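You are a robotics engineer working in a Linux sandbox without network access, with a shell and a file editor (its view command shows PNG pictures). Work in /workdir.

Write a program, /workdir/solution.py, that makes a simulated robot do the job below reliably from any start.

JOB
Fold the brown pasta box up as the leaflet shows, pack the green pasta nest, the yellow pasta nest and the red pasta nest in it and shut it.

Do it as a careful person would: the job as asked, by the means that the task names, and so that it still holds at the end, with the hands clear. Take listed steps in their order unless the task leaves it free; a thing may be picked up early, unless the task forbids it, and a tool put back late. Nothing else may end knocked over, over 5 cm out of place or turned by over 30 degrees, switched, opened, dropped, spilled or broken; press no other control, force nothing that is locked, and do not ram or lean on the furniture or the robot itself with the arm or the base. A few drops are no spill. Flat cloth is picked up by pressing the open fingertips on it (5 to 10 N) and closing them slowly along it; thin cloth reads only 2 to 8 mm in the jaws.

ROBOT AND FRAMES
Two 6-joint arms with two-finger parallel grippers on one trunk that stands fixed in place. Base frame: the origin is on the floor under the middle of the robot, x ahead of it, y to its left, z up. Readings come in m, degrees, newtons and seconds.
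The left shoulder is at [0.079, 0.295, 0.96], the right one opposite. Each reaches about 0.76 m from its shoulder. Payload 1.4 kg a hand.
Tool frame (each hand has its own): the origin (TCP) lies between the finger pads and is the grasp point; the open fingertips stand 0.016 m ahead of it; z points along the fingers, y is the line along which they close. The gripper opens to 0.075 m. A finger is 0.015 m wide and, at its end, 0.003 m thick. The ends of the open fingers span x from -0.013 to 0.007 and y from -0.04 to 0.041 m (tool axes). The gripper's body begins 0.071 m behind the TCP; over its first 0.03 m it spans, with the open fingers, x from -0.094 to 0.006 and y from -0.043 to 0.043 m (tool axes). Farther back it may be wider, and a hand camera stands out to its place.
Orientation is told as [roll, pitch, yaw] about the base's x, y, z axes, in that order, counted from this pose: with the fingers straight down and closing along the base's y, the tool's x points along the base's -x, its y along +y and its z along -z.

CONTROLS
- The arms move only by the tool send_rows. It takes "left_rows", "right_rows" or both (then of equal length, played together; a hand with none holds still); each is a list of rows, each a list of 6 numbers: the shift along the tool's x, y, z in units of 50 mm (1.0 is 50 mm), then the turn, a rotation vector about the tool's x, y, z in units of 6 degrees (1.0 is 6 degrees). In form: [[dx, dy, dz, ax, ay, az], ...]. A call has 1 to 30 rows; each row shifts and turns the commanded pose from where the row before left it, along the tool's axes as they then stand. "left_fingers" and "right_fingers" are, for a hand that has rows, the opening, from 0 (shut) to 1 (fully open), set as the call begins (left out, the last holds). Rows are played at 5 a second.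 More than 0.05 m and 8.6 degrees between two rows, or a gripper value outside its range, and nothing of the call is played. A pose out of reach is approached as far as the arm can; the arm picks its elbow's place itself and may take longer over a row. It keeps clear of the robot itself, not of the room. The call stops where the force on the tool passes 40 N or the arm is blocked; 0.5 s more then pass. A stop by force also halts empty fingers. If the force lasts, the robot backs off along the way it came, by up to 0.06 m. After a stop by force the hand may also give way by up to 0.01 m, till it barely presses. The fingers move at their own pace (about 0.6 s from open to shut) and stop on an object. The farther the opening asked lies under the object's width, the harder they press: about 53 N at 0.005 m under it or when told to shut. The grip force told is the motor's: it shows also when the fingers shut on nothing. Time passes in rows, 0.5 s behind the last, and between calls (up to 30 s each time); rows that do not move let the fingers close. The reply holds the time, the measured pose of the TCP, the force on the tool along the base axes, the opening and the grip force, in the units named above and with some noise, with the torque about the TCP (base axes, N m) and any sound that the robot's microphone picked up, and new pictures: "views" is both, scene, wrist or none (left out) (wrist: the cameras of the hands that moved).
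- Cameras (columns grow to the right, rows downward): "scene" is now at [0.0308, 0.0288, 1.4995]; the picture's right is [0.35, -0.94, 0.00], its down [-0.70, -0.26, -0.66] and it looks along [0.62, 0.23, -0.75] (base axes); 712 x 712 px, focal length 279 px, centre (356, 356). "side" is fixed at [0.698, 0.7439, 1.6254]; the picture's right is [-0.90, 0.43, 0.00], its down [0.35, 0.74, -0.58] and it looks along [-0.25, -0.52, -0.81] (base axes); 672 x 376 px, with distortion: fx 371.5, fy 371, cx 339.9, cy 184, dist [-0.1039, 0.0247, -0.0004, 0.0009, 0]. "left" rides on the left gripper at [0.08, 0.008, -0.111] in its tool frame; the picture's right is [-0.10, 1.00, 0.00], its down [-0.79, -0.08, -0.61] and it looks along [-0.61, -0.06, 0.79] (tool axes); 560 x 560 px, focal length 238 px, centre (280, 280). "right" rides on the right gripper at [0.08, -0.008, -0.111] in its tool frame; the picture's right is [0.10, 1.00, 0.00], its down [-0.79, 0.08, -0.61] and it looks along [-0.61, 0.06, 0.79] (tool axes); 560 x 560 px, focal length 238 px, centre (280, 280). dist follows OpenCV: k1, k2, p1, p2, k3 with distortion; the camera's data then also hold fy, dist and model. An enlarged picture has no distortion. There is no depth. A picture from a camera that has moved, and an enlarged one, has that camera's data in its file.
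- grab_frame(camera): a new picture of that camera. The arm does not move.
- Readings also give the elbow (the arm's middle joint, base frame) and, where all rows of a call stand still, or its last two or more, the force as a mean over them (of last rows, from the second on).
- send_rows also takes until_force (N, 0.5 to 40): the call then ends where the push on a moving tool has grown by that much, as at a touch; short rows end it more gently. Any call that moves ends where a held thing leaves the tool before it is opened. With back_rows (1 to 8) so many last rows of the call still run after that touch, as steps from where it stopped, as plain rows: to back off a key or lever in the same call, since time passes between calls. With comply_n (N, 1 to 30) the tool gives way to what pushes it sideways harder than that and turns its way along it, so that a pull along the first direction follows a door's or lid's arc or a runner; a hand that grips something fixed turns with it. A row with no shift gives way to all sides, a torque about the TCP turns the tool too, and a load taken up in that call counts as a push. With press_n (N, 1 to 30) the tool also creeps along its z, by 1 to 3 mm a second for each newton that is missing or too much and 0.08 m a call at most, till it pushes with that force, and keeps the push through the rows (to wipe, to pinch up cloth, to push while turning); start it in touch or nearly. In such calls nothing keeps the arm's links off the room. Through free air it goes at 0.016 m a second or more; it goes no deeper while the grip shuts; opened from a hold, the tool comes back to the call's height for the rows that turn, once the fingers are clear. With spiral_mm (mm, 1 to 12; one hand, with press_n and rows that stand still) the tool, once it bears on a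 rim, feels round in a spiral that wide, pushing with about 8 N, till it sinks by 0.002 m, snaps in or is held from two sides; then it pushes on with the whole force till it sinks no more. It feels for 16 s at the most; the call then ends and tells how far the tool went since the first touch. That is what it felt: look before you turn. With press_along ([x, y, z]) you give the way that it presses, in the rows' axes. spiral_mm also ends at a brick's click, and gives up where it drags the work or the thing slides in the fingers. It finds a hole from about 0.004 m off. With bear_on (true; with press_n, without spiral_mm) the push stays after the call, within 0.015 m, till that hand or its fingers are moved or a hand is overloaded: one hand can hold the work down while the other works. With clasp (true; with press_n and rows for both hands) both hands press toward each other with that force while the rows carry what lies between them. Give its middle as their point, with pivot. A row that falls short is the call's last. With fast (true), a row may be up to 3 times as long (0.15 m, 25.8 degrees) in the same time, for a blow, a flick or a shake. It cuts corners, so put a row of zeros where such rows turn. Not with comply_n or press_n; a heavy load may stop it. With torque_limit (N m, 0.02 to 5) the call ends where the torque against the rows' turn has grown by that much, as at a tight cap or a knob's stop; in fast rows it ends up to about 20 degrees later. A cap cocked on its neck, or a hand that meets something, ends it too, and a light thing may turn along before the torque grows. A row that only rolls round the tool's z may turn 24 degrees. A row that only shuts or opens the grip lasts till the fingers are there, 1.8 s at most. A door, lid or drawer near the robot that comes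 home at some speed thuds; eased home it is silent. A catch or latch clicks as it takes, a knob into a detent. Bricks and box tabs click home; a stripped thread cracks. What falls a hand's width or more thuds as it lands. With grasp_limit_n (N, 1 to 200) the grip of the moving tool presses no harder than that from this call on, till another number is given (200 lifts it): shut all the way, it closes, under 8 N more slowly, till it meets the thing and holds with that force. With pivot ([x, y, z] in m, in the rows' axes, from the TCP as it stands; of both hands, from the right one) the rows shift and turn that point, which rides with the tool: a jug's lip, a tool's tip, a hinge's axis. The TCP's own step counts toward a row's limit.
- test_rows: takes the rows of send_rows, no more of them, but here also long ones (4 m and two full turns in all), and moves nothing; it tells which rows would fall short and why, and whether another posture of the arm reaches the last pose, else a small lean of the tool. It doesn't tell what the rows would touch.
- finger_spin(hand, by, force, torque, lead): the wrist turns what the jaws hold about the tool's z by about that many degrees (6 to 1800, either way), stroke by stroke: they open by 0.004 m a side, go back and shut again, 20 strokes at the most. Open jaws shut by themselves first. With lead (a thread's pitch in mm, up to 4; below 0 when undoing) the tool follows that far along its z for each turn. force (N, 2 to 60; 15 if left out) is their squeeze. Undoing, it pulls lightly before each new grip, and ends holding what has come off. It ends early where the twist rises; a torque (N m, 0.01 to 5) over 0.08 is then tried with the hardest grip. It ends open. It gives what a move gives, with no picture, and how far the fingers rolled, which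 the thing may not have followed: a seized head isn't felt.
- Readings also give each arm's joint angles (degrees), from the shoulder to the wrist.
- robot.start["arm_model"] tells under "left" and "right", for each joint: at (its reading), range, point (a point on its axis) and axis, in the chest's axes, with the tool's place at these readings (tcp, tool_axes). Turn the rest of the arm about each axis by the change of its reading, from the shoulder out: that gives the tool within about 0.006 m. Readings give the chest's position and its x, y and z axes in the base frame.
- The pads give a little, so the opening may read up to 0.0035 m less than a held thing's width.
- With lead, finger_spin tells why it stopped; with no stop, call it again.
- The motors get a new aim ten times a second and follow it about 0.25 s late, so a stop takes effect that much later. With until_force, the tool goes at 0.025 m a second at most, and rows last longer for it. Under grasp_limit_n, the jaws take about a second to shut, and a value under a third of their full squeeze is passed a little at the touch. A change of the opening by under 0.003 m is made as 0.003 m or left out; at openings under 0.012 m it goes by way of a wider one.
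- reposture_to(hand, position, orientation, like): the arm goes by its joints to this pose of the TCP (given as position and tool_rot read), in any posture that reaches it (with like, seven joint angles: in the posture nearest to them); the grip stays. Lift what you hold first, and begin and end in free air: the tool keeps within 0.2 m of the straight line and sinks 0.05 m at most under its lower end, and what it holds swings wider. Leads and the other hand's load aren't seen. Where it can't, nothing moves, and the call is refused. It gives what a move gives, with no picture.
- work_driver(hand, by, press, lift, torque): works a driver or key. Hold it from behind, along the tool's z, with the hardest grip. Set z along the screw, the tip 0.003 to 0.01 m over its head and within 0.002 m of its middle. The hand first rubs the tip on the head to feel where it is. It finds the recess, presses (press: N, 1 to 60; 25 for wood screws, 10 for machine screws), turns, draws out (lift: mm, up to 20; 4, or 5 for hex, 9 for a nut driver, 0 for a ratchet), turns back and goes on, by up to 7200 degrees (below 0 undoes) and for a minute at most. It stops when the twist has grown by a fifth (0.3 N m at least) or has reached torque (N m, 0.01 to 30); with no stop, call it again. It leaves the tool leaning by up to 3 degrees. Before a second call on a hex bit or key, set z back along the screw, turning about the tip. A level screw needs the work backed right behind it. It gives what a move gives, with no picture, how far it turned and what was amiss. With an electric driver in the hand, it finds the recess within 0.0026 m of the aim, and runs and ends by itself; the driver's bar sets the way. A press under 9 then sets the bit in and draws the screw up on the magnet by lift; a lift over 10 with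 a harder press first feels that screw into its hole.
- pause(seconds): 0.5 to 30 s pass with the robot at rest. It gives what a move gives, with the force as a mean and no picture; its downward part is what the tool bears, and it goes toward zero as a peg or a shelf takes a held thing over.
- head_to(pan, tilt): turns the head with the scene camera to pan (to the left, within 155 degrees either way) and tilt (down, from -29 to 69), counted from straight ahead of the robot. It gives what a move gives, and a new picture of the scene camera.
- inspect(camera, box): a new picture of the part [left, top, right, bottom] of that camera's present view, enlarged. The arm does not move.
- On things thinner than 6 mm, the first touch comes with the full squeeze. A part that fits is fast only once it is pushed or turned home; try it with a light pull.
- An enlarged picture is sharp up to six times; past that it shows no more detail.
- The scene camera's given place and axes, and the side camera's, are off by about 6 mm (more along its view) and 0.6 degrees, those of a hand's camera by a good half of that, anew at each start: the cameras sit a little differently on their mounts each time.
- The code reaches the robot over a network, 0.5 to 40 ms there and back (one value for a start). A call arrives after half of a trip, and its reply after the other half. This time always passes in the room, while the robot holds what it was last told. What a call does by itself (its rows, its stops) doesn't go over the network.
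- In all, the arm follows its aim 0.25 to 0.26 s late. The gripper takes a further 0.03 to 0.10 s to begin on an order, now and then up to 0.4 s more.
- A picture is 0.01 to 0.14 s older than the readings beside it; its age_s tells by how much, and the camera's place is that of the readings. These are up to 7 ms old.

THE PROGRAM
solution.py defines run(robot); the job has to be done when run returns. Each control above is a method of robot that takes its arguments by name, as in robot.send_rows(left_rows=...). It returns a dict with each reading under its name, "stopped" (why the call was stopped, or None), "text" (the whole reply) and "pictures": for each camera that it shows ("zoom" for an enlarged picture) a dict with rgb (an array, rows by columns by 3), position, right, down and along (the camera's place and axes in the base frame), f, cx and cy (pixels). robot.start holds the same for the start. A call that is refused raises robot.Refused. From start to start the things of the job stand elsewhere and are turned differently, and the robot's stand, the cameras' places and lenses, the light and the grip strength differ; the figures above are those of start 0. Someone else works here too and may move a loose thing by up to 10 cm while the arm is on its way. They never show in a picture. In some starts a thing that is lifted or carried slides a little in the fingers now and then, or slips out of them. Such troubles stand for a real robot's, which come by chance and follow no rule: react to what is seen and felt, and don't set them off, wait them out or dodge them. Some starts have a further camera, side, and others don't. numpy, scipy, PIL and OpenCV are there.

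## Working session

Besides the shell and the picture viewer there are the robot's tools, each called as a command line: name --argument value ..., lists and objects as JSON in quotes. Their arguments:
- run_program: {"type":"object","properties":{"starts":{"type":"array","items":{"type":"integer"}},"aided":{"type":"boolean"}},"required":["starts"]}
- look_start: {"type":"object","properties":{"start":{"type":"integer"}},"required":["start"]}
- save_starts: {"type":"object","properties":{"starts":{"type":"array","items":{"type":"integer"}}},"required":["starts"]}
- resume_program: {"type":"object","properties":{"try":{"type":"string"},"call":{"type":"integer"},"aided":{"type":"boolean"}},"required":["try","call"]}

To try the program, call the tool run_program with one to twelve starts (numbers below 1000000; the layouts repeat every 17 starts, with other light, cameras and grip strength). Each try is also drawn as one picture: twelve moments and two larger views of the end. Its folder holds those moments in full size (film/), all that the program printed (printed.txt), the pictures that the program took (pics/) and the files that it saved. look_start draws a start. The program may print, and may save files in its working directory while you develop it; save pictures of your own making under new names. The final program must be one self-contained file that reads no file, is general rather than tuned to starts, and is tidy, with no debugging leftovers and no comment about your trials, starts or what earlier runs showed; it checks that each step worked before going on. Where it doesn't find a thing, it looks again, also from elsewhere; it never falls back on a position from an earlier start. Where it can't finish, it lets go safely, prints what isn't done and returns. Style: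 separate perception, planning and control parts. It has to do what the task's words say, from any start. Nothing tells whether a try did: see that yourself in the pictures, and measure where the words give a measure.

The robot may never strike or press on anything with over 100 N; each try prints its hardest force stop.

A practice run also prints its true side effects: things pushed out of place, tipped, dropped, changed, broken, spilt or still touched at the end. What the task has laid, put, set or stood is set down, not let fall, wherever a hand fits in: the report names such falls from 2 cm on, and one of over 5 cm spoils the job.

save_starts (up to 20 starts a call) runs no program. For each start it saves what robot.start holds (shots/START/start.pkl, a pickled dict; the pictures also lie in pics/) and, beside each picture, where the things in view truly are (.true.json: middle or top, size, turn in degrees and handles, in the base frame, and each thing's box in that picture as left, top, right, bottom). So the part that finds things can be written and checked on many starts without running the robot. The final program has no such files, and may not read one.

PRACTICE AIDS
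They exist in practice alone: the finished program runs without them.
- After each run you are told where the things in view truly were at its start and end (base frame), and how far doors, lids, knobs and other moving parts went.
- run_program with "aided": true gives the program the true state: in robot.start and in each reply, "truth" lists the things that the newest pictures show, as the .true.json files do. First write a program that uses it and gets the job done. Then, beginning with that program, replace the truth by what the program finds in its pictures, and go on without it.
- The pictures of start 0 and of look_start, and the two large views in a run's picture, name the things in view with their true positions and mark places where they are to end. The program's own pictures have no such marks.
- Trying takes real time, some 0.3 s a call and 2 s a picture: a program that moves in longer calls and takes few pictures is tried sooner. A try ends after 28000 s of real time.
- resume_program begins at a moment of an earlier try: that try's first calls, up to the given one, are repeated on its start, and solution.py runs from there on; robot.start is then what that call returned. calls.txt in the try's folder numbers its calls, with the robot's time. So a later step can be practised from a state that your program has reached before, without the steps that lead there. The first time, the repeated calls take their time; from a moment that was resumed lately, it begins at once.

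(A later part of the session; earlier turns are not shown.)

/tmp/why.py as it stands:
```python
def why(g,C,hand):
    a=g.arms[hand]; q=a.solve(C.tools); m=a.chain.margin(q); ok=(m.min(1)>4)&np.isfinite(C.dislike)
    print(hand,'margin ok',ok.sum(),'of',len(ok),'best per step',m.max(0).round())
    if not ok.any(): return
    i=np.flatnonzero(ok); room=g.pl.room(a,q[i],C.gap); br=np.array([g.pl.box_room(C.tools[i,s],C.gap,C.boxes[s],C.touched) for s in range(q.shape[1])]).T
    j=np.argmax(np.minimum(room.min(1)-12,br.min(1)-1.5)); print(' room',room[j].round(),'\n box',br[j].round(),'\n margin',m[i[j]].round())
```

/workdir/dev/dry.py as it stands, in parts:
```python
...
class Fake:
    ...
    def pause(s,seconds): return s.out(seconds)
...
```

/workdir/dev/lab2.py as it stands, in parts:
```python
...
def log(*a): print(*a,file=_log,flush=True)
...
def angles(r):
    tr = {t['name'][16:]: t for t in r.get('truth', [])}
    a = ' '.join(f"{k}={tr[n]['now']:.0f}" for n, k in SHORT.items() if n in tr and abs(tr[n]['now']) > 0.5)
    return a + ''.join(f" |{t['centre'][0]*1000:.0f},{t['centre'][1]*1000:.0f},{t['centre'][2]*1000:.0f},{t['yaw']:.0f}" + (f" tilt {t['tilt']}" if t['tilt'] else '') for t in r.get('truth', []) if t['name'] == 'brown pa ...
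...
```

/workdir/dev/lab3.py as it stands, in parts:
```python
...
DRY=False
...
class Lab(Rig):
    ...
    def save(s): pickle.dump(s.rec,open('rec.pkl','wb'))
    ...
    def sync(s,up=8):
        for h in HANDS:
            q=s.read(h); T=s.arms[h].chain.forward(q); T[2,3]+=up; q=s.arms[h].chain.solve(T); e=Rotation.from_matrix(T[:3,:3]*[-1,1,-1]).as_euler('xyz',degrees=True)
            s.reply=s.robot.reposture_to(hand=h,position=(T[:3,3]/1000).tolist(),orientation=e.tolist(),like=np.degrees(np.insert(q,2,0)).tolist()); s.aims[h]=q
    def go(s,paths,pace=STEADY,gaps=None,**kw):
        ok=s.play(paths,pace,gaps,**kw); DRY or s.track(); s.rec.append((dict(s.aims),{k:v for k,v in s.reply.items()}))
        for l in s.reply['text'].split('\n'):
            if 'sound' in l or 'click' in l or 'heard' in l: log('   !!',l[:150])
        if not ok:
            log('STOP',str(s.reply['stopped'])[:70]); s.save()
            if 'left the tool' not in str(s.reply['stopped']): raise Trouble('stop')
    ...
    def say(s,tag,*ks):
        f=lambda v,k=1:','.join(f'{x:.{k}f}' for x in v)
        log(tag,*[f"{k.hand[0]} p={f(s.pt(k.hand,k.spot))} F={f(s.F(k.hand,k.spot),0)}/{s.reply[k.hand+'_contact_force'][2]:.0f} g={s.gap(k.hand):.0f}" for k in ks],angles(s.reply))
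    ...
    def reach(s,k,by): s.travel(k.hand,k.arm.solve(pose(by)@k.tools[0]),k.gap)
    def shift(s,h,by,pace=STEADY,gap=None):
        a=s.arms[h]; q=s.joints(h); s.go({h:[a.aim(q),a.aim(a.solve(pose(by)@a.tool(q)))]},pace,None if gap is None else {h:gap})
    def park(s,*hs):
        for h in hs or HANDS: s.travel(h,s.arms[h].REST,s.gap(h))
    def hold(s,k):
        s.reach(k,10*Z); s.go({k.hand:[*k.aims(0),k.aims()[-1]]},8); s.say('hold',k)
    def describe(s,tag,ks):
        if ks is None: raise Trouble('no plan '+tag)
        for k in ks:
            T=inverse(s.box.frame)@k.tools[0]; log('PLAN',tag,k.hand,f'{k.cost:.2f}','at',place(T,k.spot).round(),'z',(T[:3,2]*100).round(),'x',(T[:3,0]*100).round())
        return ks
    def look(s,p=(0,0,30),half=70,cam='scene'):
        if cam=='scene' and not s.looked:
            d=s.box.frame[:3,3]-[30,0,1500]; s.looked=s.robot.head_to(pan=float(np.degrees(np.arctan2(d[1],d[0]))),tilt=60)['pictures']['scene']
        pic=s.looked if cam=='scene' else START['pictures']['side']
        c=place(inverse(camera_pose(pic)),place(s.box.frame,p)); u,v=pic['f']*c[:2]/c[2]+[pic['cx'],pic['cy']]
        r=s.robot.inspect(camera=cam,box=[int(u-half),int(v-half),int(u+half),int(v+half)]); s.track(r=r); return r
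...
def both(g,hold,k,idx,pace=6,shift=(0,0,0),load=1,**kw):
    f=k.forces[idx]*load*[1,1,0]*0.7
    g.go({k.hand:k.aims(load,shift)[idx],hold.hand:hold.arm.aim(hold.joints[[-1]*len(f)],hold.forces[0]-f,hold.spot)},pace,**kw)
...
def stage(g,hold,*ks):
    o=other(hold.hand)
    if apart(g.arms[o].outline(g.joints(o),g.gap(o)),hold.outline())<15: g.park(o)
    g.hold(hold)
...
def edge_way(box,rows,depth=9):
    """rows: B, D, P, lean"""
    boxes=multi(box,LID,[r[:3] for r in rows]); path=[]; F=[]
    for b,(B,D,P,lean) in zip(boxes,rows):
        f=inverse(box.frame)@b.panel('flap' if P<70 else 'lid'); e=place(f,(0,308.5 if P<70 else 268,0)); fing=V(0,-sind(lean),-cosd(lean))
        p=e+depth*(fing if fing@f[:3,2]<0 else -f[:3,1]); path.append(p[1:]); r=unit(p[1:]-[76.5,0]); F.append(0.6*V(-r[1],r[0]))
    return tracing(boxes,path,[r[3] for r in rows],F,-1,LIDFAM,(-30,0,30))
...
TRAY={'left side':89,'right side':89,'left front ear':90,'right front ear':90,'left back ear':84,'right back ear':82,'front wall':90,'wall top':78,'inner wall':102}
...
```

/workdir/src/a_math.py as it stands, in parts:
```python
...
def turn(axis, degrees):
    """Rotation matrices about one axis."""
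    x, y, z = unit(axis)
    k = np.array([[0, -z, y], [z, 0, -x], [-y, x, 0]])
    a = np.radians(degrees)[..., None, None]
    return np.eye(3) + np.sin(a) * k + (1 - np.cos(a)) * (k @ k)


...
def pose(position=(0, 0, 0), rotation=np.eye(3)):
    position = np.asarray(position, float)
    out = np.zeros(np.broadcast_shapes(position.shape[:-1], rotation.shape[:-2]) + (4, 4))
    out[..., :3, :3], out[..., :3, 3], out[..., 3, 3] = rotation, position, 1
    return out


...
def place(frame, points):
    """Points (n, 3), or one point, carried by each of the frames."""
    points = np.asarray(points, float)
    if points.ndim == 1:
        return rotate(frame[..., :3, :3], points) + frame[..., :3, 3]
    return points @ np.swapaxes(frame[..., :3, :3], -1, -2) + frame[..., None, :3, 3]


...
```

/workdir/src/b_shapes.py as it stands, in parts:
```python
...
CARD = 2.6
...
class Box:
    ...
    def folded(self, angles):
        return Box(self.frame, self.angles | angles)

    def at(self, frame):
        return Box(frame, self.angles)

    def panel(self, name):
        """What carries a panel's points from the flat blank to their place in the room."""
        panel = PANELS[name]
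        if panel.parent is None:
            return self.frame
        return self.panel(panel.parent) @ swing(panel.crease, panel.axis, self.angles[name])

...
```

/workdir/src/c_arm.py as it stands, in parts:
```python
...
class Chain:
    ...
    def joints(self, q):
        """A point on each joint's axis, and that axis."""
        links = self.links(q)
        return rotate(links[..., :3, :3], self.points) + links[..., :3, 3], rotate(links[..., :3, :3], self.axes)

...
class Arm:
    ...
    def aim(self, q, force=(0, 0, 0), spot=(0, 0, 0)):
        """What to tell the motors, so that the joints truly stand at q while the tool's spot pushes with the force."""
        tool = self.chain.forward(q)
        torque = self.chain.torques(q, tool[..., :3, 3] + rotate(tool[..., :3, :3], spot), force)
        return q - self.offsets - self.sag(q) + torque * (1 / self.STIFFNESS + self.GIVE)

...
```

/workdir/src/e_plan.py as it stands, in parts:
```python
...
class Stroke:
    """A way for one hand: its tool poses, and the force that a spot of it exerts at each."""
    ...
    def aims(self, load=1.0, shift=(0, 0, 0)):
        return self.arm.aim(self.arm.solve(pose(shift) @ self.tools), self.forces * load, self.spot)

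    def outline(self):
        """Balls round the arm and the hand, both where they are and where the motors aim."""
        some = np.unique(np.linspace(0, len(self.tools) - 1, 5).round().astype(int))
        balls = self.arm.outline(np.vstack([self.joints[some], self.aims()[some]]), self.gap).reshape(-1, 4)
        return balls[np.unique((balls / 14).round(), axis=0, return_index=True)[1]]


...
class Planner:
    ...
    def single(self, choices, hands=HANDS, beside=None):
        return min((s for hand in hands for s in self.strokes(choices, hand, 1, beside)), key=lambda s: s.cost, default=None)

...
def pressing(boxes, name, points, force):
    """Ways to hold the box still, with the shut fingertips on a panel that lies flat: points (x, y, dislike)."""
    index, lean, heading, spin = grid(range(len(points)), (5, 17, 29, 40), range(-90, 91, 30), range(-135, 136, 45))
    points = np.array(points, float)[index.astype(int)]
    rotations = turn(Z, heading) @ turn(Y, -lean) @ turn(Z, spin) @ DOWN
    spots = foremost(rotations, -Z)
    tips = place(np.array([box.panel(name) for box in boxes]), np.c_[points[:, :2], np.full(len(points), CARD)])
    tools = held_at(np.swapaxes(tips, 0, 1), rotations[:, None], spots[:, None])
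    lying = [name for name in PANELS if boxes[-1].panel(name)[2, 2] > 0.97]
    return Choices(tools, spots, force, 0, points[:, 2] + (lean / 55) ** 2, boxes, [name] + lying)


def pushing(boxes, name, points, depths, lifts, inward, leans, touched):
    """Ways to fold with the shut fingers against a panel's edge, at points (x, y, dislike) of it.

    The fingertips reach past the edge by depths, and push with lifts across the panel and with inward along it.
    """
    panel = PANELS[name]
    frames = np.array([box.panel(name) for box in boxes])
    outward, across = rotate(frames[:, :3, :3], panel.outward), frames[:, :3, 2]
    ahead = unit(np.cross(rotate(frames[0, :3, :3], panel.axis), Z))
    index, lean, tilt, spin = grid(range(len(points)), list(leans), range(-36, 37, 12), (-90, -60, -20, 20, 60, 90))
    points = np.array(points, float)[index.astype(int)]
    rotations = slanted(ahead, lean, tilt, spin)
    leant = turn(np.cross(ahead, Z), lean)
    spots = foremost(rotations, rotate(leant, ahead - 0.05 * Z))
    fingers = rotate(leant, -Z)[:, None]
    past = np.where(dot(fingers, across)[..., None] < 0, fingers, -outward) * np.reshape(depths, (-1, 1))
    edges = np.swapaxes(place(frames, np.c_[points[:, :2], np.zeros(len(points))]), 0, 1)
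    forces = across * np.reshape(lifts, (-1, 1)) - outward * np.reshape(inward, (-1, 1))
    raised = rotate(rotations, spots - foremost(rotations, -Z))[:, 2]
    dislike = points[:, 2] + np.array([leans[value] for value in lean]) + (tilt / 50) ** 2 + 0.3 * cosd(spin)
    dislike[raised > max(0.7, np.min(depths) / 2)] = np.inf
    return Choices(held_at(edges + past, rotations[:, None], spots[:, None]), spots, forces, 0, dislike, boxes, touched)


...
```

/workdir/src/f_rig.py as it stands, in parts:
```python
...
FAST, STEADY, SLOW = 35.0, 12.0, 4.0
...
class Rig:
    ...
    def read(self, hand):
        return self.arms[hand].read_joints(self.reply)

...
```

```bash
cd /workdir && cat dev/lab2.py dev/lab3.py
```

```text
import pickle
np.set_printoptions(precision=1, suppress=True, linewidth=170)
_log=open('log.txt','w')
def log(*a): print(*a,file=_log,flush=True)
SHORT = {'left side': 'L', 'right side': 'R', 'left front ear': 'lf', 'right front ear': 'rf', 'left back ear': 'lb', 'right back ear': 'rb', 'front wall': 'F', 'wall top': 'T', 'inner wall': 'I', 'back wall': 'B', 'lid': 'D', 'lid flap': 'P', 'left lid wing': 'lw', 'right lid wing': 'rw'}
def angles(r):
    tr = {t['name'][16:]: t for t in r.get('truth', [])}
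    a = ' '.join(f"{k}={tr[n]['now']:.0f}" for n, k in SHORT.items() if n in tr and abs(tr[n]['now']) > 0.5)
    return a + ''.join(f" |{t['centre'][0]*1000:.0f},{t['centre'][1]*1000:.0f},{t['centre'][2]*1000:.0f},{t['yaw']:.0f}" + (f" tilt {t['tilt']}" if t['tilt'] else '') for t in r.get('truth', []) if t['name'] == 'brown pasta box')
def box_truth(r):
    t = [t for t in r['truth'] if t['name'] == 'brown pasta box'][0]
    return pose([t['centre'][0]*1000, t['centre'][1]*1000, 750], turn(Z,t['yaw']))
def slim(r): return {k:v for k,v in r.items()}
import json,time
CAL={'left': ([-0.00447, 0.00674, -0.00689, -0.06468, -0.00612, 0.02893], [-17.92, 1.13, 1.13]), 'right': ([0.0122, 0.02865, -0.03072, 0.0067, 0.03364, 0.01326], [-4.06, -2.3, -1.01])}
START=pickle.load(open('/workdir/shots/9/start.pkl','rb'))
START['truth']=json.load(open('/workdir/shots/9/pics/000_scene.true.json'))['things']
DRY=False
NAME={'lid flap':'flap','left lid wing':'left wing','right lid wing':'right wing'}
def V(*a): return np.array(a,float)
class Lab(Rig):
    def __init__(s,robot,known={}):
        Rig.__init__(s,robot,START)
        for h in HANDS:
            a=s.arms[h]; a.offsets=np.array(CAL[h][0]); a.shift=np.array(CAL[h][1])
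            a.offsets=a.offsets-a.sag(a.solve(pose([350,100 if h=='left' else -50,850],turn(Y,-15)@DOWN)))
        s.box=Box(box_truth(START),known); s.looked=False; s.rec=[]; s.tag=''; s.pl=Planner(s.arms,750)
        s.pl.things=[Block(s.box.frame@pose((255,0,0),turn(Y,12)),rectangle(0,150,-100,450),0,280),Block(s.box.frame,rectangle(-151,-41,-515,-235),0,33)]
        F0=s.box.frame; s.pl.free=lambda c,b: min(bl.distance(c).min() for bl in s.pl.things)>15 and place(inverse(F0),b)[:,0].min()>-185 and place(inverse(F0),c)[:,0].min()>-200
        s.track()
    def save(s): pickle.dump(s.rec,open('rec.pkl','wb'))
    def track(s,dry={},r=None):
        if DRY: s.box=s.box.folded(dry); return
        r=r or s.reply
        for t in r.get('truth',[]):
            n=t['name'][16:]; n=NAME.get(n,n)
            if t['name']=='brown pasta box': s.box=s.box.at(box_truth(r))
            elif t['name'].startswith('brown pasta box') and n in PANELS: s.box=s.box.folded({n:t['now']})
    def sync(s,up=8):
        for h in HANDS:
            q=s.read(h); T=s.arms[h].chain.forward(q); T[2,3]+=up; q=s.arms[h].chain.solve(T); e=Rotation.from_matrix(T[:3,:3]*[-1,1,-1]).as_euler('xyz',degrees=True)
            s.reply=s.robot.reposture_to(hand=h,position=(T[:3,3]/1000).tolist(),orientation=e.tolist(),like=np.degrees(np.insert(q,2,0)).tolist()); s.aims[h]=q
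    def go(s,paths,pace=STEADY,gaps=None,**kw):
        ok=s.play(paths,pace,gaps,**kw); DRY or s.track(); s.rec.append((dict(s.aims),{k:v for k,v in s.reply.items()}))
        for l in s.reply['text'].split('\n'):
            if 'sound' in l or 'click' in l or 'heard' in l: log('   !!',l[:150])
        if not ok:
            log('STOP',str(s.reply['stopped'])[:70]); s.save()
            if 'left the tool' not in str(s.reply['stopped']): raise Trouble('stop')
    def pt(s,h,spot): return place(inverse(s.box.frame)@s.tool(h),spot)
    def F(s,h,spot): return s.box.frame[:3,:3].T@s.push(h,spot)
    def say(s,tag,*ks):
        f=lambda v,k=1:','.join(f'{x:.{k}f}' for x in v)
        log(tag,*[f"{k.hand[0]} p={f(s.pt(k.hand,k.spot))} F={f(s.F(k.hand,k.spot),0)}/{s.reply[k.hand+'_contact_force'][2]:.0f} g={s.gap(k.hand):.0f}" for k in ks],angles(s.reply))
    def travel(s,h,q,gap):
        o=other(h); a=s.arms[h]; beside=np.vstack([s.arms[o].outline(x,s.gap(o)) for x in (s.joints(o),s.aims[o])])
        way=s.pl.route(h,s.joints(h),q,max(gap,s.gap(h)),s.box,beside)
        if way is None:
            for x in (s.joints(h),q): log('ROUTE',s.pl.room(a,x[None],gap),s.pl.box_room(a.tool(x[None]),gap,s.box),apart(a.outline(x[None],gap),beside),a.chain.margin(x),np.degrees(x))
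            raise Trouble('no route '+h)
        s.go({h:a.aim(way[1:])},FAST,{h:gap},grasp_limit_n=200)
    def reach(s,k,by): s.travel(k.hand,k.arm.solve(pose(by)@k.tools[0]),k.gap)
    def shift(s,h,by,pace=STEADY,gap=None):
        a=s.arms[h]; q=s.joints(h); s.go({h:[a.aim(q),a.aim(a.solve(pose(by)@a.tool(q)))]},pace,None if gap is None else {h:gap})
    def park(s,*hs):
        for h in hs or HANDS: s.travel(h,s.arms[h].REST,s.gap(h))
    def hold(s,k):
        s.reach(k,10*Z); s.go({k.hand:[*k.aims(0),k.aims()[-1]]},8); s.say('hold',k)
    def describe(s,tag,ks):
        if ks is None: raise Trouble('no plan '+tag)
        for k in ks:
            T=inverse(s.box.frame)@k.tools[0]; log('PLAN',tag,k.hand,f'{k.cost:.2f}','at',place(T,k.spot).round(),'z',(T[:3,2]*100).round(),'x',(T[:3,0]*100).round())
        return ks
    def look(s,p=(0,0,30),half=70,cam='scene'):
        if cam=='scene' and not s.looked:
            d=s.box.frame[:3,3]-[30,0,1500]; s.looked=s.robot.head_to(pan=float(np.degrees(np.arctan2(d[1],d[0]))),tilt=60)['pictures']['scene']
        pic=s.looked if cam=='scene' else START['pictures']['side']
        c=place(inverse(camera_pose(pic)),place(s.box.frame,p)); u,v=pic['f']*c[:2]/c[2]+[pic['cx'],pic['cy']]
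        r=s.robot.inspect(camera=cam,box=[int(u-half),int(v-half),int(u+half),int(v+half)]); s.track(r=r); return r
    def state(s): log('STATE',s.reply['t'],{k:round(v) for k,v in s.box.angles.items() if abs(v)>0.5},s.box.frame[:2,3],round(np.degrees(np.arctan2(s.box.frame[1,0],s.box.frame[0,0]))))
def shapes(box,name,angs): return [box.folded({name:a}) for a in angs]
def both(g,hold,k,idx,pace=6,shift=(0,0,0),load=1,**kw):
    f=k.forces[idx]*load*[1,1,0]*0.7
    g.go({k.hand:k.aims(load,shift)[idx],hold.hand:hold.arm.aim(hold.joints[[-1]*len(f)],hold.forces[0]-f,hold.spot)},pace,**kw)
def touch(g,hold,k):
    out=unit(k.forces[0]*[-1,-1,0]); a=k.arm; h=k.hand; low=foremost(k.tools[:1,:3,:3],-Z)[0]
    g.reach(k,out*12+Z*12)
    q=a.solve(pose(out*11)@k.tools[0]); g.go({h:a.aim(q,-9*Z,k.spot)},SLOW); dz=place(g.tool(h),low)[2]-750; g.say(f'down dz={dz:.1f}',k)
    g.go({h:a.aim(a.solve(pose(Z*dz)@k.tools[0]),-4*Z-8*out,k.spot)},SLOW); g.say('edge',k)
    both(g,hold,k,[0],8,Z*dz); g.say('load',k); return dz
def nudge(g,hold,k,top):
    out=unit(k.forces[0]*[-1,-1,0]); n=len(k.tools)
    for attempt in range(5):
        dz=touch(g,hold,k); p0=place(g.tool(k.hand),k.spot)
        both(g,hold,k,list(range(1,n)),6,Z*dz); g.say('lift',k); slip=(place(g.tool(k.hand),k.spot)-p0-k.points[-1]+k.points[0])@-out
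        both(g,hold,k,[n-1],12,Z*dz+out*12,0); g.say(f'off slip={slip:.0f}',k)
        if slip<15 or DRY: break
    g.track(top); return dz
NL={-14:0,-7:0.3,0:0.8}
def away(g,k,by,top=None):
    a=k.arm; g.go({k.hand:a.aim(a.solve(pose(by)@g.tool(k.hand)))},STEADY)
def side(g,name,hands=HANDS):
    sx=np.sign(PANELS[name].crease[0]); pts=[(sx*139.5,y,abs(y)/100) for y in (-35,0,35)]; fam=[n for n in PANELS if n.startswith(name[:4]) and 'wing' not in n]
    A=np.array([0,0,4,8,13,18,24,30.]); N=pushing(shapes(g.box,name,A),name,pts,[0]*8,[-5,1,4,6,7.5,8.5,9,9],[16]*8,{0:0,6:0},fam)
    A=np.array([8,8,18,28,40,52,64,76]); M=np.interp(A,[8,28,62,76],[0,.42,.42,.3])
    P=pushing(shapes(g.box,name,A),name,pts,[5.5]*8,M/0.046,np.interp(A,[10,50,76],[9,6,4])*(np.arange(len(A))>0),{0:0.4,8:0.1,16:0},fam)
    A=np.array([35,50,65,80,95,110,125,140.]); S=pushing(shapes(g.box,name,A),name,pts,[15]*8,np.interp(A,[50,90,130,140],[0,.14,.16,.25])/0.035,[0]*8,{0:0.1,8:0,16:0},fam)
    H=pressing(shapes(g.box,name,[0,140]),'base',[(-sx*x,y,abs(x-10)/150) for x in (-10,20,50) for y in (-45,0,45)],-24*Z)
    hold,k1,k2,k3=g.describe(name,g.pl.pair(H,[N,P,S],hands)); out=unit(k1.forces[0]*[-1,-1,0]); dz=-2
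    g.stage(hold)
    if g.box.angles[name]<5: dz=nudge(g,hold,k1,{name:8})
    if g.box.angles[name]<5: raise Trouble('not cracked')
    if g.box.angles[name]<33:
        g.reach(k2,out*7+Z*(dz+3)); g.go({k2.hand:k2.aims(0,Z*dz+out*5)[0]},SLOW); g.say('ready',k2)
        for idx in ([0,1],[2,3,4],[5,6,7]): both(g,hold,k2,idx,6,Z*dz); g.say('break',k2)
        both(g,hold,k2,[5,4],14,Z*dz+out*12,0); g.track({name:42})
    g.reach(k3,out*7); both(g,hold,k3,list(range(8)),10,Z*dz); g.say('set',k3)
    g.reply=g.robot.pause(seconds=4); g.say('wait',k3)
    both(g,hold,k3,[6,5,4,3,2,1],14,Z*dz,0); g.say('rest',k3); g.track({name:80}); g.shift(hold.hand,12*Z); g.look(); g.state()
def ear(g,name,top=152,hands=HANDS,first=True):
    p=PANELS[name]; sx=np.sign(p.crease[0]); sy=np.sign(p.crease[1]); b=g.box.folded({p.parent:88}); pt=(sx*100,sy*(73.2+42))
    A=np.linspace(0,80,7); S1=sweeping(shapes(b,name,A),name,pt,16,np.interp(A,[0,25,60,80],[0,3,3,1]),4)
    A=np.linspace(45 if first else 75,top,9); S2=sweeping(shapes(b,name,A),name,pt,19,np.interp(A,[45,80,160],[0,1,2.5]),10)
    H=pressing(shapes(g.box,name,[0,top]),'base',[(x,y,0) for x in (-45,0,45) for y in (-40,0,40)]+[(x,y*-sy,0.1) for x in (-45,0,45) for y in (110,160) if first],-12*Z)
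    hold,k,k2=g.describe(name,g.pl.pair(H,[S1 if first else S2,S2],hands)); out=g.box.frame[:3,0]*sx
    g.stage(hold,k)
    if first:
        g.reach(k,out*16)
        for idx in ([0,1,2],[3,4],[5,6]): both(g,hold,k,idx,8,-2*Z); g.say('ear',k)
        both(g,hold,k,[5,4,3,2],14,-2*Z,0); g.say('rest',k); g.track({name:42})
    g.reach(k2,-10*unit(k2.forces[1]))
    for idx in ([0,1,2,3,4],[5,6],[7,8]): both(g,hold,k2,idx,8,-2*Z); g.say('ear',k2)
    g.reply=g.robot.pause(seconds=3); g.say('wait',k2)
    both(g,hold,k2,[7,6,5,4,3,2],14,-2*Z,0); g.say('rest',k2); g.track({name:88}); g.shift(k.hand,55*Z,FAST); g.shift(hold.hand,12*Z); g.look(); g.state()
def stage(g,hold,*ks):
    o=other(hold.hand)
    if apart(g.arms[o].outline(g.joints(o),g.gap(o)),hold.outline())<15: g.park(o)
    g.hold(hold)
Lab.stage=stage
def slide(g,to,hands=HANDS,press=8):
    by=V(*to,750)-g.box.frame[:3,3]; boxes=[g.box.at(pose(by*t)@g.box.frame) for t in np.linspace(0,1,5)]
    k=g.describe('slide',[g.pl.single(pressing(boxes,'base',[(x,y,np.hypot(x,y-30)/100) for x in (-30,0,30) for y in (-30,0,30)],-press*Z+0.55*(press+.5)*unit(by)),hands)])[0]
    o=other(k.hand)
    if apart(g.arms[o].outline(g.joints(o),g.gap(o)),k.outline())<15: g.park(o)
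    g.reach(k,10*Z); g.go({k.hand:[k.aims(0)[0],k.arm.aim(k.joints[0],-press*Z,k.spot)]},8); g.say('on',k); g.go({k.hand:k.aims()},STEADY); g.say('slid',k)
    left=(k.points[-1]-place(g.tool(k.hand),k.spot))*[1,1,0]; log('left',left)
    if np.linalg.norm(left)>5: g.go({k.hand:k.aims(1,left)[-1]},STEADY); g.say('slid',k)
    g.go({k.hand:k.arm.aim(g.joints(k.hand),-press*Z/2,k.spot)}); g.shift(k.hand,14*Z)
    if DRY: g.box=boxes[-1]
    g.look(); g.state()
def front(box,FTI): return [box.folded({'front wall':f,'wall top':t,'inner wall':i}) for f,t,i in FTI]
def jaws(g,h,gap,limit=200,rest=1): g.go({h:[g.aims[h]]},gaps={h:gap},rest=rest,grasp_limit_n=limit)
def roll(g,A,fz,cam=False):
    B=front(g.box,A+[(90,80,56)]); R=rolling(B,'inner wall',-131.1-39,-np.array(fz+[4])[:,None]*Z,62)
    H=pressing(front(g.box,[(50,0,0),(90,90,0)]),'base',[(x,y,abs(x)/150) for x in (-30,0,30) for y in (50,100,140)],-14*Z)
    hold,k=g.describe('roll',g.pl.pair(H,[R])); out=-g.box.frame[:3,1]; dz=-1
    g.stage(hold); g.reach(k,out*10+Z*5)
    for i in range(len(B)): both(g,hold,k,[i],6,Z*dz); g.say(f'roll {B[i].angles["front wall"]:.0f},{B[i].angles["wall top"]:.0f},{B[i].angles["inner wall"]:.0f}',k)
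    return hold,k
class Spot:
    def __init__(s,hand,spot=(0,0,16)): s.hand,s.spot=hand,V(*spot)
def multi(box,names,rows): return [box.folded(dict(zip(names,r))) for r in rows]
LID=['back wall','lid','flap']; LIDFAM=LID+['left wing','right wing']
def polar_way(box,rows):
    """rows: r, phi, lean, force along the arc, force inward, B, D"""
    r,phi,lean,ft,fr,B,D=np.array(rows,float).T; out=np.c_[cosd(phi),sind(phi)]; up=np.c_[-sind(phi),cosd(phi)]
    return tracing(multi(box,LID[:2],zip(B,D)),out*r[:,None]+[76.5,0],lean,up*ft[:,None]-out*fr[:,None],-1,LIDFAM,(-30,0,30))
def edge_way(box,rows,depth=9):
    """rows: B, D, P, lean"""
    boxes=multi(box,LID,[r[:3] for r in rows]); path=[]; F=[]
    for b,(B,D,P,lean) in zip(boxes,rows):
        f=inverse(box.frame)@b.panel('flap' if P<70 else 'lid'); e=place(f,(0,308.5 if P<70 else 268,0)); fing=V(0,-sind(lean),-cosd(lean))
        p=e+depth*(fing if fing@f[:3,2]<0 else -f[:3,1]); path.append(p[1:]); r=unit(p[1:]-[76.5,0]); F.append(0.6*V(-r[1],r[0]))
    return tracing(boxes,path,[r[3] for r in rows],F,-1,LIDFAM,(-30,0,30))
def back_ways(box):
    P=box.angles['flap']
    if P<35: W=edge_way(box,[(0,0,P,30),(5,3,P+2,33),(11,8,P+4,37),(19,15,P+6,40),(28,24,P+8,41),(38,32,P+8,41),(50,32,P+8,40),(62,30,P+8,38),(75,28,P+8,35),(88,26,P+8,32)])
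    else: W=edge_way(box,[(b,d,P+5,l) for b,d,l in ((1,1,30),(12,4,36),(24,6,41),(36,8,41),(48,10,41),(59,12,40),(70,14,38),(80,17,35),(90,22,32))])
    H=pressing([box,box.folded({'back wall':88,'lid':27})],'base',[(x,y,abs(x)/150) for x in (-60,-30,0,30,60) for y in (-40,-25)],-16*Z)
    return H,[W]
def lid_hold(box,name,top,pts,force):
    flat=box.folded({'back wall':0,'lid':0}); return pressing([box,flat,flat.folded({name:top})],'lid',pts,-force*Z)
def wing_ways(box,name):
    now=box; sx=np.sign(PANELS[name].crease[0]); pts=[(sx*126.3,y,abs(y-210)/100) for y in (190,210,232)]; fam=[name]; box=box.folded({'back wall':0,'lid':0})
    A=np.array([0,0,4,8,13,18,23,28.]); N=pushing(shapes(box,name,A),name,pts,[0]*8,[-6,1,2,3,4,5.3,6.5,7.6],[17]*8,NL,fam)
    A=np.array([9,9,18,28,40,52,64,76]); M=np.interp(A,[9,28,62,76],[0,.37,.37,.26])
    P=pushing(shapes(box,name,A),name,pts,[5.5]*8,M/0.038,np.interp(A,[10,50,76],[10,7,4])*(np.arange(len(A))>0),{0:0.4,8:0.1,16:0},fam)
    A=np.array([35,50,68,86,104,122,140,157.]); S=pushing(shapes(box,name,A),name,pts,[10]*8,np.interp(A,[50,90,140,160],[0,4,6,8]),[0]*8,{0:0.1,8:0,16:0},fam)
    H=lid_hold(now,name,150,[(-sx*x,y,abs(x-10)/150) for x in (-10,20,50) for y in (160,195,230)],24)
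    return H,[N,P,S]
def flap_ways(box):
    now=box; name='flap'; pts=[(x,308.5,abs(x)/150) for x in (-35,0,35)]; fam=[name]; box=box.folded({'back wall':0,'lid':0})
    A=np.array([0,0,4,8,15,24,33,42.]); N=pushing(shapes(box,name,A),name,pts,[0]*8,[-6,1,1.3,1.7,2.6,3.7,4.7,5.3],[14,14,14,14,14,13,12,10],NL,fam)
    A=np.array([15,15,30,46,63,80,98,116.]); P=pushing(shapes(box,name,A),name,pts,[7]*8,[0,0,2,4,4.5,4,3,3],[0,4,4,3,2,0,0,0],{0:0.4,8:0.1,16:0},fam)
    H=lid_hold(now,name,100,[(x,y,abs(x)/150+(205-y)/200) for x in (-35,0,35) for y in (160,180,205)],20)
    return H,[N,P]
def back(g,lay=True):
    hold,k2=g.describe('back',g.pl.pair(*back_ways(g.box))); out=g.box.frame[:3,1]; n=len(k2.tools)
    g.stage(hold); dz=-1
    g.reach(k2,out*20+Z*3); g.go({k2.hand:k2.aims(0,out*15)[0]},SLOW); g.say('ready',k2); dz=0
    for idx in ([0],[1,2],[3],[4],[5],[6,7],[8,9]) if lay else ([0,1],[2,3],[4,5],[6,7],[8]): both(g,hold,k2,idx,8 if idx[0]<5 else 12,Z*dz); g.say('raise',k2)
    if not lay: g.reply=g.robot.pause(seconds=4)
    both(g,hold,k2,[n-2,n-3,n-4,n-5],16,Z*dz+out*10,0); g.track({'back wall':45,'lid':20}); g.shift(k2.hand,out*40); g.look((0,130,0),90); g.say('rest',k2)
    if lay:
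        if g.box.angles['back wall']<30: raise Trouble('back')
        B=g.box.angles['back wall']; k=g.describe('lay',[g.pl.single(pressing(multi(g.box,LID,[(B*t,g.box.angles['lid']*t,0) for t in np.linspace(1,0,5)]),'lid',[(x,y,abs(x)/100+(y-170)/200) for x in (-30,0,30) for y in (170,190,220)],-4*Z),[k2.hand],hold.outline())])[0]
        g.reach(k,12*Z); g.go({k.hand:k.aims()},STEADY); g.say('laid',k); g.reply=g.robot.pause(seconds=4); g.go({k.hand:k.aims(0)[::-1]},STEADY); g.shift(k.hand,15*Z); g.track({'back wall':12}); g.say('rest',k)
    g.shift(hold.hand,12*Z); g.look((0,130,0),90); g.state()
def wing(g,name):
    hold,k1,k2,k3=g.describe(name,g.pl.pair(*wing_ways(g.box,name))); out=unit(k1.forces[0]*[-1,-1,0]); up={n:g.box.angles[n] for n in LID[:2]}
    g.stage(hold); g.box=g.box.folded({'back wall':0,'lid':0}); fr=g.box.frame
    dz=nudge(g,hold,k1,{name:9})
    if g.box.angles[name]<5: raise Trouble('not cracked')
    g.reach(k2,out*7+Z*(dz+3)); g.go({k2.hand:k2.aims(0,Z*dz+out*5)[0]},SLOW); g.say('ready',k2)
    for idx in ([0,1],[2,3,4],[5,6,7]): both(g,hold,k2,idx,6,Z*dz); g.say('break',k2)
    both(g,hold,k2,[5,4],14,Z*dz+out*12,0); g.track({name:42})
    g.reach(k3,out*7); both(g,hold,k3,list(range(8)),10,Z*dz); g.say('set',k3)
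    g.reply=g.robot.pause(seconds=4); g.say('wait',k3)
    both(g,hold,k3,[6,5,4,3,2,1],14,Z*dz,0); g.say('rest',k3); g.track({name:88}); g.shift(k3.hand,60*Z,FAST); g.go({hold.hand:hold.aims(0,12*Z)[::-1]}); g.track(up); g.look((0,130,0),90); g.state()
def flap(g,first):
    H,W=flap_ways(g.box); hold,k2=g.describe('flap',g.pl.pair(H,W[:1] if first else W[1:])); out=g.box.frame[:3,1]; up={n:g.box.angles[n] for n in LID[:2]}
    g.stage(hold); g.box=g.box.folded({'back wall':0,'lid':0}); dz=-2
    if first: nudge(g,hold,k2,{'flap':18})
    else:
        g.reach(k2,out*7+Z*(dz+3)); g.go({k2.hand:k2.aims(0,Z*dz+out*5)[0]},SLOW); g.say('ready',k2)
        for idx in ([0,1],[2,3,4],[5,6,7]): both(g,hold,k2,idx,6,Z*dz); g.say('break',k2)
        both(g,hold,k2,[6,5,4,3],14,Z*dz+out*12,0); g.say('rest',k2); g.track({'flap':60})
    g.shift(k2.hand,40*Z,FAST); g.go({hold.hand:hold.aims(0,12*Z)[::-1]}); g.track(up); g.look((0,130,0),90); g.state()
TRAY={'left side':89,'right side':89,'left front ear':90,'right front ear':90,'left back ear':84,'right back ear':82,'front wall':90,'wall top':78,'inner wall':102}
def lug(g,to,yaw,name='front wall',hands=HANDS):
    goal=pose((*to,750),turn(Z,yaw)); boxes=[g.box.at(between(g.box.frame,goal,t)) for t in np.linspace(0,1,5)]; p=PANELS[name]
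    C=pinching(boxes,name,(p.crease+p.outward*38)[:2],-p.outward[:2],range(-45,46,9),32)
    if name=='front wall': C.tools[...,:3,3]+=3.3*np.array([b.frame[:3,1] for b in boxes]); C.touched+=['inner wall','wall top']
    k=g.describe('lug',[g.pl.single(C,hands)])[0]; o=other(k.hand)
    if apart(g.arms[o].outline(g.joints(o),g.gap(o)),k.outline())<15: g.park(o)
    g.reach(k,-35*k.tools[0,:3,2]); g.go({k.hand:k.aims()[0]}); jaws(g,k.hand,0,12,5); g.say('grip',k)
    g.go({k.hand:k.aims()},STEADY); g.say('moved',k); jaws(g,k.hand,32,rest=2)
    if DRY: g.box=boxes[-1]
    g.shift(k.hand,-40*k.tools[-1,:3,2]); g.look(); g.state()
TRAY|={'wall top':92,'inner wall':87}
def tracing(boxes,path,leans,forces,sign,touched,alongs=(0,),extra={0:0}):
    """path: (y,z) in the box frame; fingers point toward sign*y."""
    F=boxes[0].frame; ahead=F[:3,1]*sign; path=np.array(path,float); forces=np.array(forces,float)
    x,more,tilt,spin=grid(alongs,list(extra),range(-36,37,12),(-90,-70,70,90))
    R=slanted(ahead,more[:,None]+np.array(leans,float),tilt[:,None],spin[:,None])
    spots=foremost(R[:,len(path)//2],ahead-0.3*Z)
    tips=place(F,np.c_[0*path[:,0],path])+x[:,None,None]*F[:3,0]
    T=held_at(tips,R,spots[:,None]); T[...,2,3]+=np.maximum(0,F[2,3]+2-place(T,CORNERS)[...,2].min(-1))
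    return Choices(T,spots,np.c_[0*forces[:,0],forces]@F[:3,:3].T,0,np.abs(x)/100+np.array([extra[m] for m in more])+(tilt/50)**2+0.3*cosd(spin),boxes,touched)
def on_lid(box,rows):
    """rows: B, D, u, normal force, force up the lid"""
    boxes=multi(box,LID[:2],[r[:2] for r in rows]); fr=[inverse(box.frame)@b.panel('lid') for b in boxes]
    return boxes,[place(f,(0,124.7+r[2],0))[1:] for f,r in zip(fr,rows)],[(f[:3,2]*r[3]+f[:3,1]*r[4])[1:] for f,r in zip(fr,rows)]

def flap_set(g,top=172):
    box=g.box.folded({'back wall':0,'lid':0}); name='flap'; pts=[(x,308.5,abs(x)/150) for x in (-35,0,35)]; up={n:g.box.angles[n] for n in LID[:2]}
    A=np.linspace(40,top,8); S=pushing(shapes(box,name,A),name,pts,[12]*8,np.interp(A,[50,90,140,160,175],[0,2.5,3,5,12]),[0]*8,{0:0.1,8:0,16:0},[name,'lid'])
    H=lid_hold(g.box,name,150,[(x,y,abs(x)/150) for x in (-35,0,35) for y in (135,150)],14)
    hold,k=g.describe('set',g.pl.pair(H,[S])); g.stage(hold); g.box=box; out=box.frame[:3,1]
    g.reach(k,out*12)
    for idx in ([0,1,2,3],[4,5],[6,7]): both(g,hold,k,idx,10,-2*Z); g.say('set',k)
    g.reply=g.robot.pause(seconds=6); g.say('wait',k)
    both(g,hold,k,[6,5,4,3,2],14,-2*Z,0); g.say('rest',k); g.track({name:100}); g.shift(k.hand,60*Z,FAST); g.go({hold.hand:hold.aims(0,12*Z)[::-1]}); g.track(up); g.look((0,130,0),90); g.state()
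def shut(g,u=120):
    rows=[(b,d,g.box.angles['flap'],l) for b,d,l in ((42,4,36),(56,7,36),(70,10,34),(82,14,32),(90,22,28),(90,36,22),(90,50,16),(90,62,12),(90,72,10),(90,80,10),(90,90,10))]
    W=edge_way(g.box,rows,18); W.forces=W.forces*2
    H=pressing([g.box,g.box.folded({'back wall':90,'lid':24})],'base',[(x,y,abs(x)/150) for x in (-60,-30,0,30,60) for y in (-40,-25)],-12*Z)
    k=g.pl.single(W,['left']); hold=g.pl.single(H,['right'],Stroke(k.arm,k.tools[:5],k.spot,k.forces[:5],0).outline()); g.describe('shut',[hold,k]); g.stage(hold); g.reach(k,g.box.frame[:3,1]*15)
    for idx in ([0,1],[2,3],[4]): both(g,hold,k,idx,12); g.say('shut',k)
    g.shift(hold.hand,60*Z-25*g.box.frame[:3,1]); g.shift(hold.hand,20*Z-90*g.box.frame[:3,1],FAST)
    for i in range(5,len(rows)): g.go({k.hand:k.aims()[i]},10); g.say('shut',k)
    return hold,k
def hooking(box,rows,gap=0):
    """rows: B, D, steepness, force"""
    boxes=multi(box,LID[:2],[r[:2] for r in rows]); F=box.frame; steep=V(*[r[2] for r in rows]); spot=V(-22,0,-1.2)
    sign,more,tilt,spin=grid((1,-1),(-10,0,10,20),range(-36,37,12),(-20,0,20)); nu=more[:,None]+steep
    R=slanted(F[:3,1],np.where(sign[:,None]>0,nu-47,nu-133),tilt[:,None],spin[:,None]+90*(1-sign[:,None])); tips=np.array([place(b.panel('lid'),(0,268.5,0)) for b in boxes])
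    f=np.array([r[3]*unit(place(F,(0,10,0))-t) for r,t in zip(rows,tips)])
    return Choices(held_at(tips,R,spot),spot,f,gap,(more/20)**2+(tilt/50)**2+(spin/35)**2,boxes,LIDFAM)
def hook(g):
    rows=[(42,6,55,0),(54,8,57,.5),(66,10,60,1),(78,13,63,1.5),(90,18,66,2),(90,32,69,2),(90,46,72,2),(90,58,76,2),(90,70,81,2),(90,78,85,2),(90,85,88,2)]
    C=hooking(g.box,rows)
    if DRY: exec(open('/tmp/why.py').read(),globals()); why(g,C,'right'); why(g,C,'left')
    k=g.describe('hook',[g.pl.single(C)])[0]; g.park(other(k.hand)); g.reach(k,g.box.frame[:3,1]*10+10*Z)
    for i in range(len(rows)): g.go({k.hand:k.aims()[i]},10); g.say('hook',k)
    return k
```

```bash
cd /workdir && cat dev/e21.py; echo ------; cat dev/e20.py; echo -----; cat dev/dry.py; cat mk.sh lid.sh show.sh; cat /tmp/load.py /tmp/why.py; ls runs | tail -5; ls dev
```

```text
KN=TRAY|{'left back ear':96,'right back ear':97,'flap':102,'left wing':95,'right wing':90,'back wall':43,'lid':7}
def run(robot):
    g=Lab(robot,KN); g.box=g.box.at(pose((504,19,750),turn(Z,45))); g.sync(); g.look((0,60,30),90)
    try:
        g.park(); k=hook(g)
        for f in (8,16,24): g.go({k.hand:k.arm.aim(k.joints[-1],-f*Z,k.spot)},SLOW,rest=3); g.say('press',k)
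        g.reply=robot.pause(seconds=5); g.shift(k.hand,60*Z); g.look((0,0,30),70); g.say('off',k); g.reply=robot.pause(seconds=10); g.say('off',k)
    except Trouble as e: log('TROUBLE',e)
    g.save()
------
def run(robot):
    g=Lab(robot); g.sync(0); out=[]
    pic=robot.head_to(pan=10,tilt=50)['pictures']['scene']; eye=V(*pic['position'])*1000
    g.park('right'); a=g.arms['left']; p=V(420,120,1020); v=unit(eye-p)
    Rs=Rotation.random(4000,random_state=1).as_matrix(); Q=a.solve(pose(p+Rs[:,:,2]*70,Rs)); ok=(a.chain.margin(Q)>8)&(Rs[:,2,2]<0.3)
    for ax,gap in ((0,0),(0,75),(1,0)):
        i=np.argmax(np.where(ok,Rs[:,:,ax]@v if ax==0 else np.abs(Rs[:,:,ax]@v),-2)); q=Q[i]; log(np.degrees(q),Rs[i,:,ax]@v)
        g.go({'left':a.aim(q)},FAST,{'left':gap},rest=2)
        c=place(inverse(camera_pose(pic)),p); u,vv=pic['f']*c[:2]/c[2]+[pic['cx'],pic['cy']]
        r=robot.inspect(camera='scene',box=[int(u-70),int(vv-70),int(u+70),int(vv+70)])
        if not DRY: out.append((r['pictures']['zoom'],g.tool('left'),g.joints('left'),gap))
    pickle.dump(out,open('shape.pkl','wb'))
-----
import os,sys; os.chdir('/tmp')
exec(compile(open('/workdir/solution.py').read(),'solution.py','exec'))
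DRY=True
class Fake:
    def __init__(s):
        s.start=dict(START); s.r=dict(START,stopped=None,text=''); s.a={h:Arm(START,h) for h in HANDS}; s.T={h:s.a[h].read_pose(START) for h in HANDS}
    def out(s,dt):
        s.r=dict(s.r,t=s.r['t']+dt)
        for h,T in s.T.items(): s.r[h+'_position']=T[:3,3]/1000; s.r[h+'_tool_rot']=Rotation.from_matrix(T[:3,:3]*[-1,1,-1]).as_euler('xyz',degrees=True)
        return s.r
    def reposture_to(s,hand,position,orientation,like): s.T[hand]=s.a[hand].read_pose({hand+'_position':position,hand+'_tool_rot':orientation}); return s.out(1)
    def send_rows(s,**k):
        for h in HANDS:
            for r in k.get(h+'_rows',[]): s.T[h]=s.T[h]@twist(np.array(r)*np.r_[[50]*3,[np.radians(6)]*3]); n=len(k[h+'_rows'])
            if h+'_fingers' in k: s.r[h+'_finger_gap']=k[h+'_fingers']*0.075
        return s.out(0.5+0.2*n)
    def head_to(s,**k): return dict(s.out(1),pictures=START['pictures'])
    def inspect(s,**k): return s.out(0)
    def pause(s,seconds): return s.out(seconds)
f=Fake()
if len(sys.argv)>1:
    for h in HANDS: f.T[h]=f.a[h].chain.forward(Arm.REST)
    f.start=f.out(0)
try: run(f)
finally: print('dry t',f.r['t']); os.system("grep -a NEAR /tmp/log.txt | head -20; echo last: $(tail -1 /tmp/log.txt | cut -c1-100)")
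#!/bin/sh
cat src/[a-y]_*.py dev/lab2.py dev/lab3.py "$@" > solution.py
#!/bin/bash
N=${N:-80} /workdir/show.sh "s/ (L|R|lf|rf|T|I)=[0-9]+//g;s/'(front wall|wall top|inner wall|(left|right) (side|front ear))': [0-9]+,? ?//g;s/ F=89//"
#!/bin/bash
grep -av PLAN $(/workdir/last.sh)/log.txt | sed 's/ |[0-9,]*$//' | sed -E "${1:-s/xxx//}" | cut -c1-${W:-170} | head -${N:-60}
import pickle,time,os,glob,sys
os.chdir('/tmp')
for f in sorted(glob.glob('/workdir/src/[a-y]_*.py'))+['/workdir/dev/lab2.py','/workdir/dev/lab3.py']: exec(compile(open(f).read(),f,'exec'))
DRY=True
class _R: start=START
def lab(known={}): return Lab(_R,known)
def why(g,C,hand):
    a=g.arms[hand]; q=a.solve(C.tools); m=a.chain.margin(q); ok=(m.min(1)>4)&np.isfinite(C.dislike)
    print(hand,'margin ok',ok.sum(),'of',len(ok),'best per step',m.max(0).round())
    if not ok.any(): return
    i=np.flatnonzero(ok); room=g.pl.room(a,q[i],C.gap); br=np.array([g.pl.box_room(C.tools[i,s],C.gap,C.boxes[s],C.touched) for s in range(q.shape[1])]).T
    j=np.argmax(np.minimum(room.min(1)-12,br.min(1)-1.5)); print(' room',room[j].round(),'\n box',br[j].round(),'\n margin',m[i[j]].round())
043_start9
044_start9
045_start9
046_start9
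047_start9
base.py
dry.py
e1.py
e10.py
e11.py
e12.py
e13.py
e14.py
e15.py
e16.py
e17.py
e18.py
e19.py
e2.py
e20.py
e21.py
e3.py
e4.py
e5.py
e6.py
e7.py
e8.py
e9.py
grid.py
kin.py
lab.py
lab2.py
lab3.py
ops.py
vis0.py
```

```bash
cd /workdir && python3 - <<'E'
import re
p='src/e_plan.py'; s=open(p).read()
s=s.replace("(5, 17, 29, 40), range(-90, 91, 30), range(-135, 136, 45))","(5, 17, 29, 40), range(-120, 121, 30), range(-135, 136, 45))")
s=s.replace("""    tips = place(np.array([box.panel(name) for box in boxes]), np.c_[points[:, :2], np.full(len(points), CARD)])
""","""    frames = np.array([box.panel(name) for box in boxes])
    tips = place(frames, np.c_[points[:, :2], np.full(len(points), CARD * (frames[-1, 2, 2] > 0))])
""")
open(p,'w').write(s)
E
cat >> dev/lab3.py <<'E'
def shut_ways(box,leave=56):
    rows=[(b,d,box.angles['flap'],l) for b,d,l in ((42,4,36),(56,7,36),(70,10,34),(82,14,32),(90,22,28),(90,34,24),(90,45,20),(90,56,18),(90,66,18),(90,76,18),(90,86,18))]
    W=edge_way(box,rows,18); W.forces=W.forces*2
    H=pressing([box.folded({'back wall':90,'lid':d}) for d in (30,leave)],'wall top',[(x,-127.8,abs(x)/150) for x in (-50,-25,0,25,50)],-18*Z+5*box.frame[:3,1]); H.touched+=['front wall','inner wall']
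    return H,W,rows
def shut2(g):
    H,W,rows=shut_ways(g.box)
    if DRY: exec(open('/tmp/why.py').read(),globals()); why(g,H,'right'); why(g,W,'left')
    k=g.pl.single(W,['left']); hold=g.pl.single(H,['right'],Stroke(k.arm,k.tools[:8],k.spot,k.forces[:8],0).outline()); g.describe('shut',[hold,k]); g.stage(hold); g.reach(k,g.box.frame[:3,1]*15)
    for idx in ([0,1],[2,3],[4],[5],[6],[7]): both(g,hold,k,idx,12); g.say('shut',k,hold)
    g.look((0,0,50),70)
    g.shift(hold.hand,10*Z-15*g.box.frame[:3,1]); g.shift(hold.hand,-60*g.box.frame[:3,1],FAST)
    for i in range(8,len(rows)): g.go({k.hand:k.aims()[i]},10); g.say('shut',k)
    return hold,k
E
cat > dev/e22.py <<'E'
KN=TRAY|{'left back ear':96,'right back ear':97,'flap':102,'left wing':95,'right wing':90,'back wall':43,'lid':7}
def run(robot):
    g=Lab(robot,KN); g.box=g.box.at(pose((504,19,750),turn(Z,45))); g.sync(); g.look((0,60,30),90)
    try:
        g.park(); hold,k=shut2(g)
        for f in (6,12,24): g.go({k.hand:k.arm.aim(k.joints[-1],-f*Z,k.spot)},SLOW,rest=3); g.say('press',k)
        g.reply=robot.pause(seconds=5); g.shift(k.hand,60*Z); g.look((0,0,30),70); g.say('off',k); g.reply=robot.pause(seconds=10); g.say('off',k)
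    except Trouble as e: log('TROUBLE',e)
    g.save()
E
./mk.sh dev/e22.py && python3 dev/dry.py rest; grep -a PLAN /tmp/log.txt
```

```text
last: off l p=-6.4,2.0,69.0 F=-0,0,0/0 g=0 |392,69,751,45
right margin ok 336 of 1260 best per step [76. 76.]
 room [32. 32.] 
 box [15. 15.] 
 margin [14. 14.]
left margin ok 42 of 84 best per step [53. 57. 57. 54. 48. 44. 41. 40. 37. 36. 36.]
 room [83. 96. 96. 94. 89. 83. 75. 68. 64. 60. 57.] 
 box [13. 14. 15. 15. 15. 15. 15. 14. 14. 14. 13.] 
 margin [25. 27. 24. 22. 21. 21. 20. 20. 20. 19. 19.]
dry t 50.60000000000001
PLAN shut right 0.46 at [-25. -73.  50.] z [ 47.  13. -87.] x [-78.  52. -34.]
PLAN shut left 0.06 at [ -0. 202. 121.] z [ 21. -57. -79.] x [-98. -12. -17.]
```

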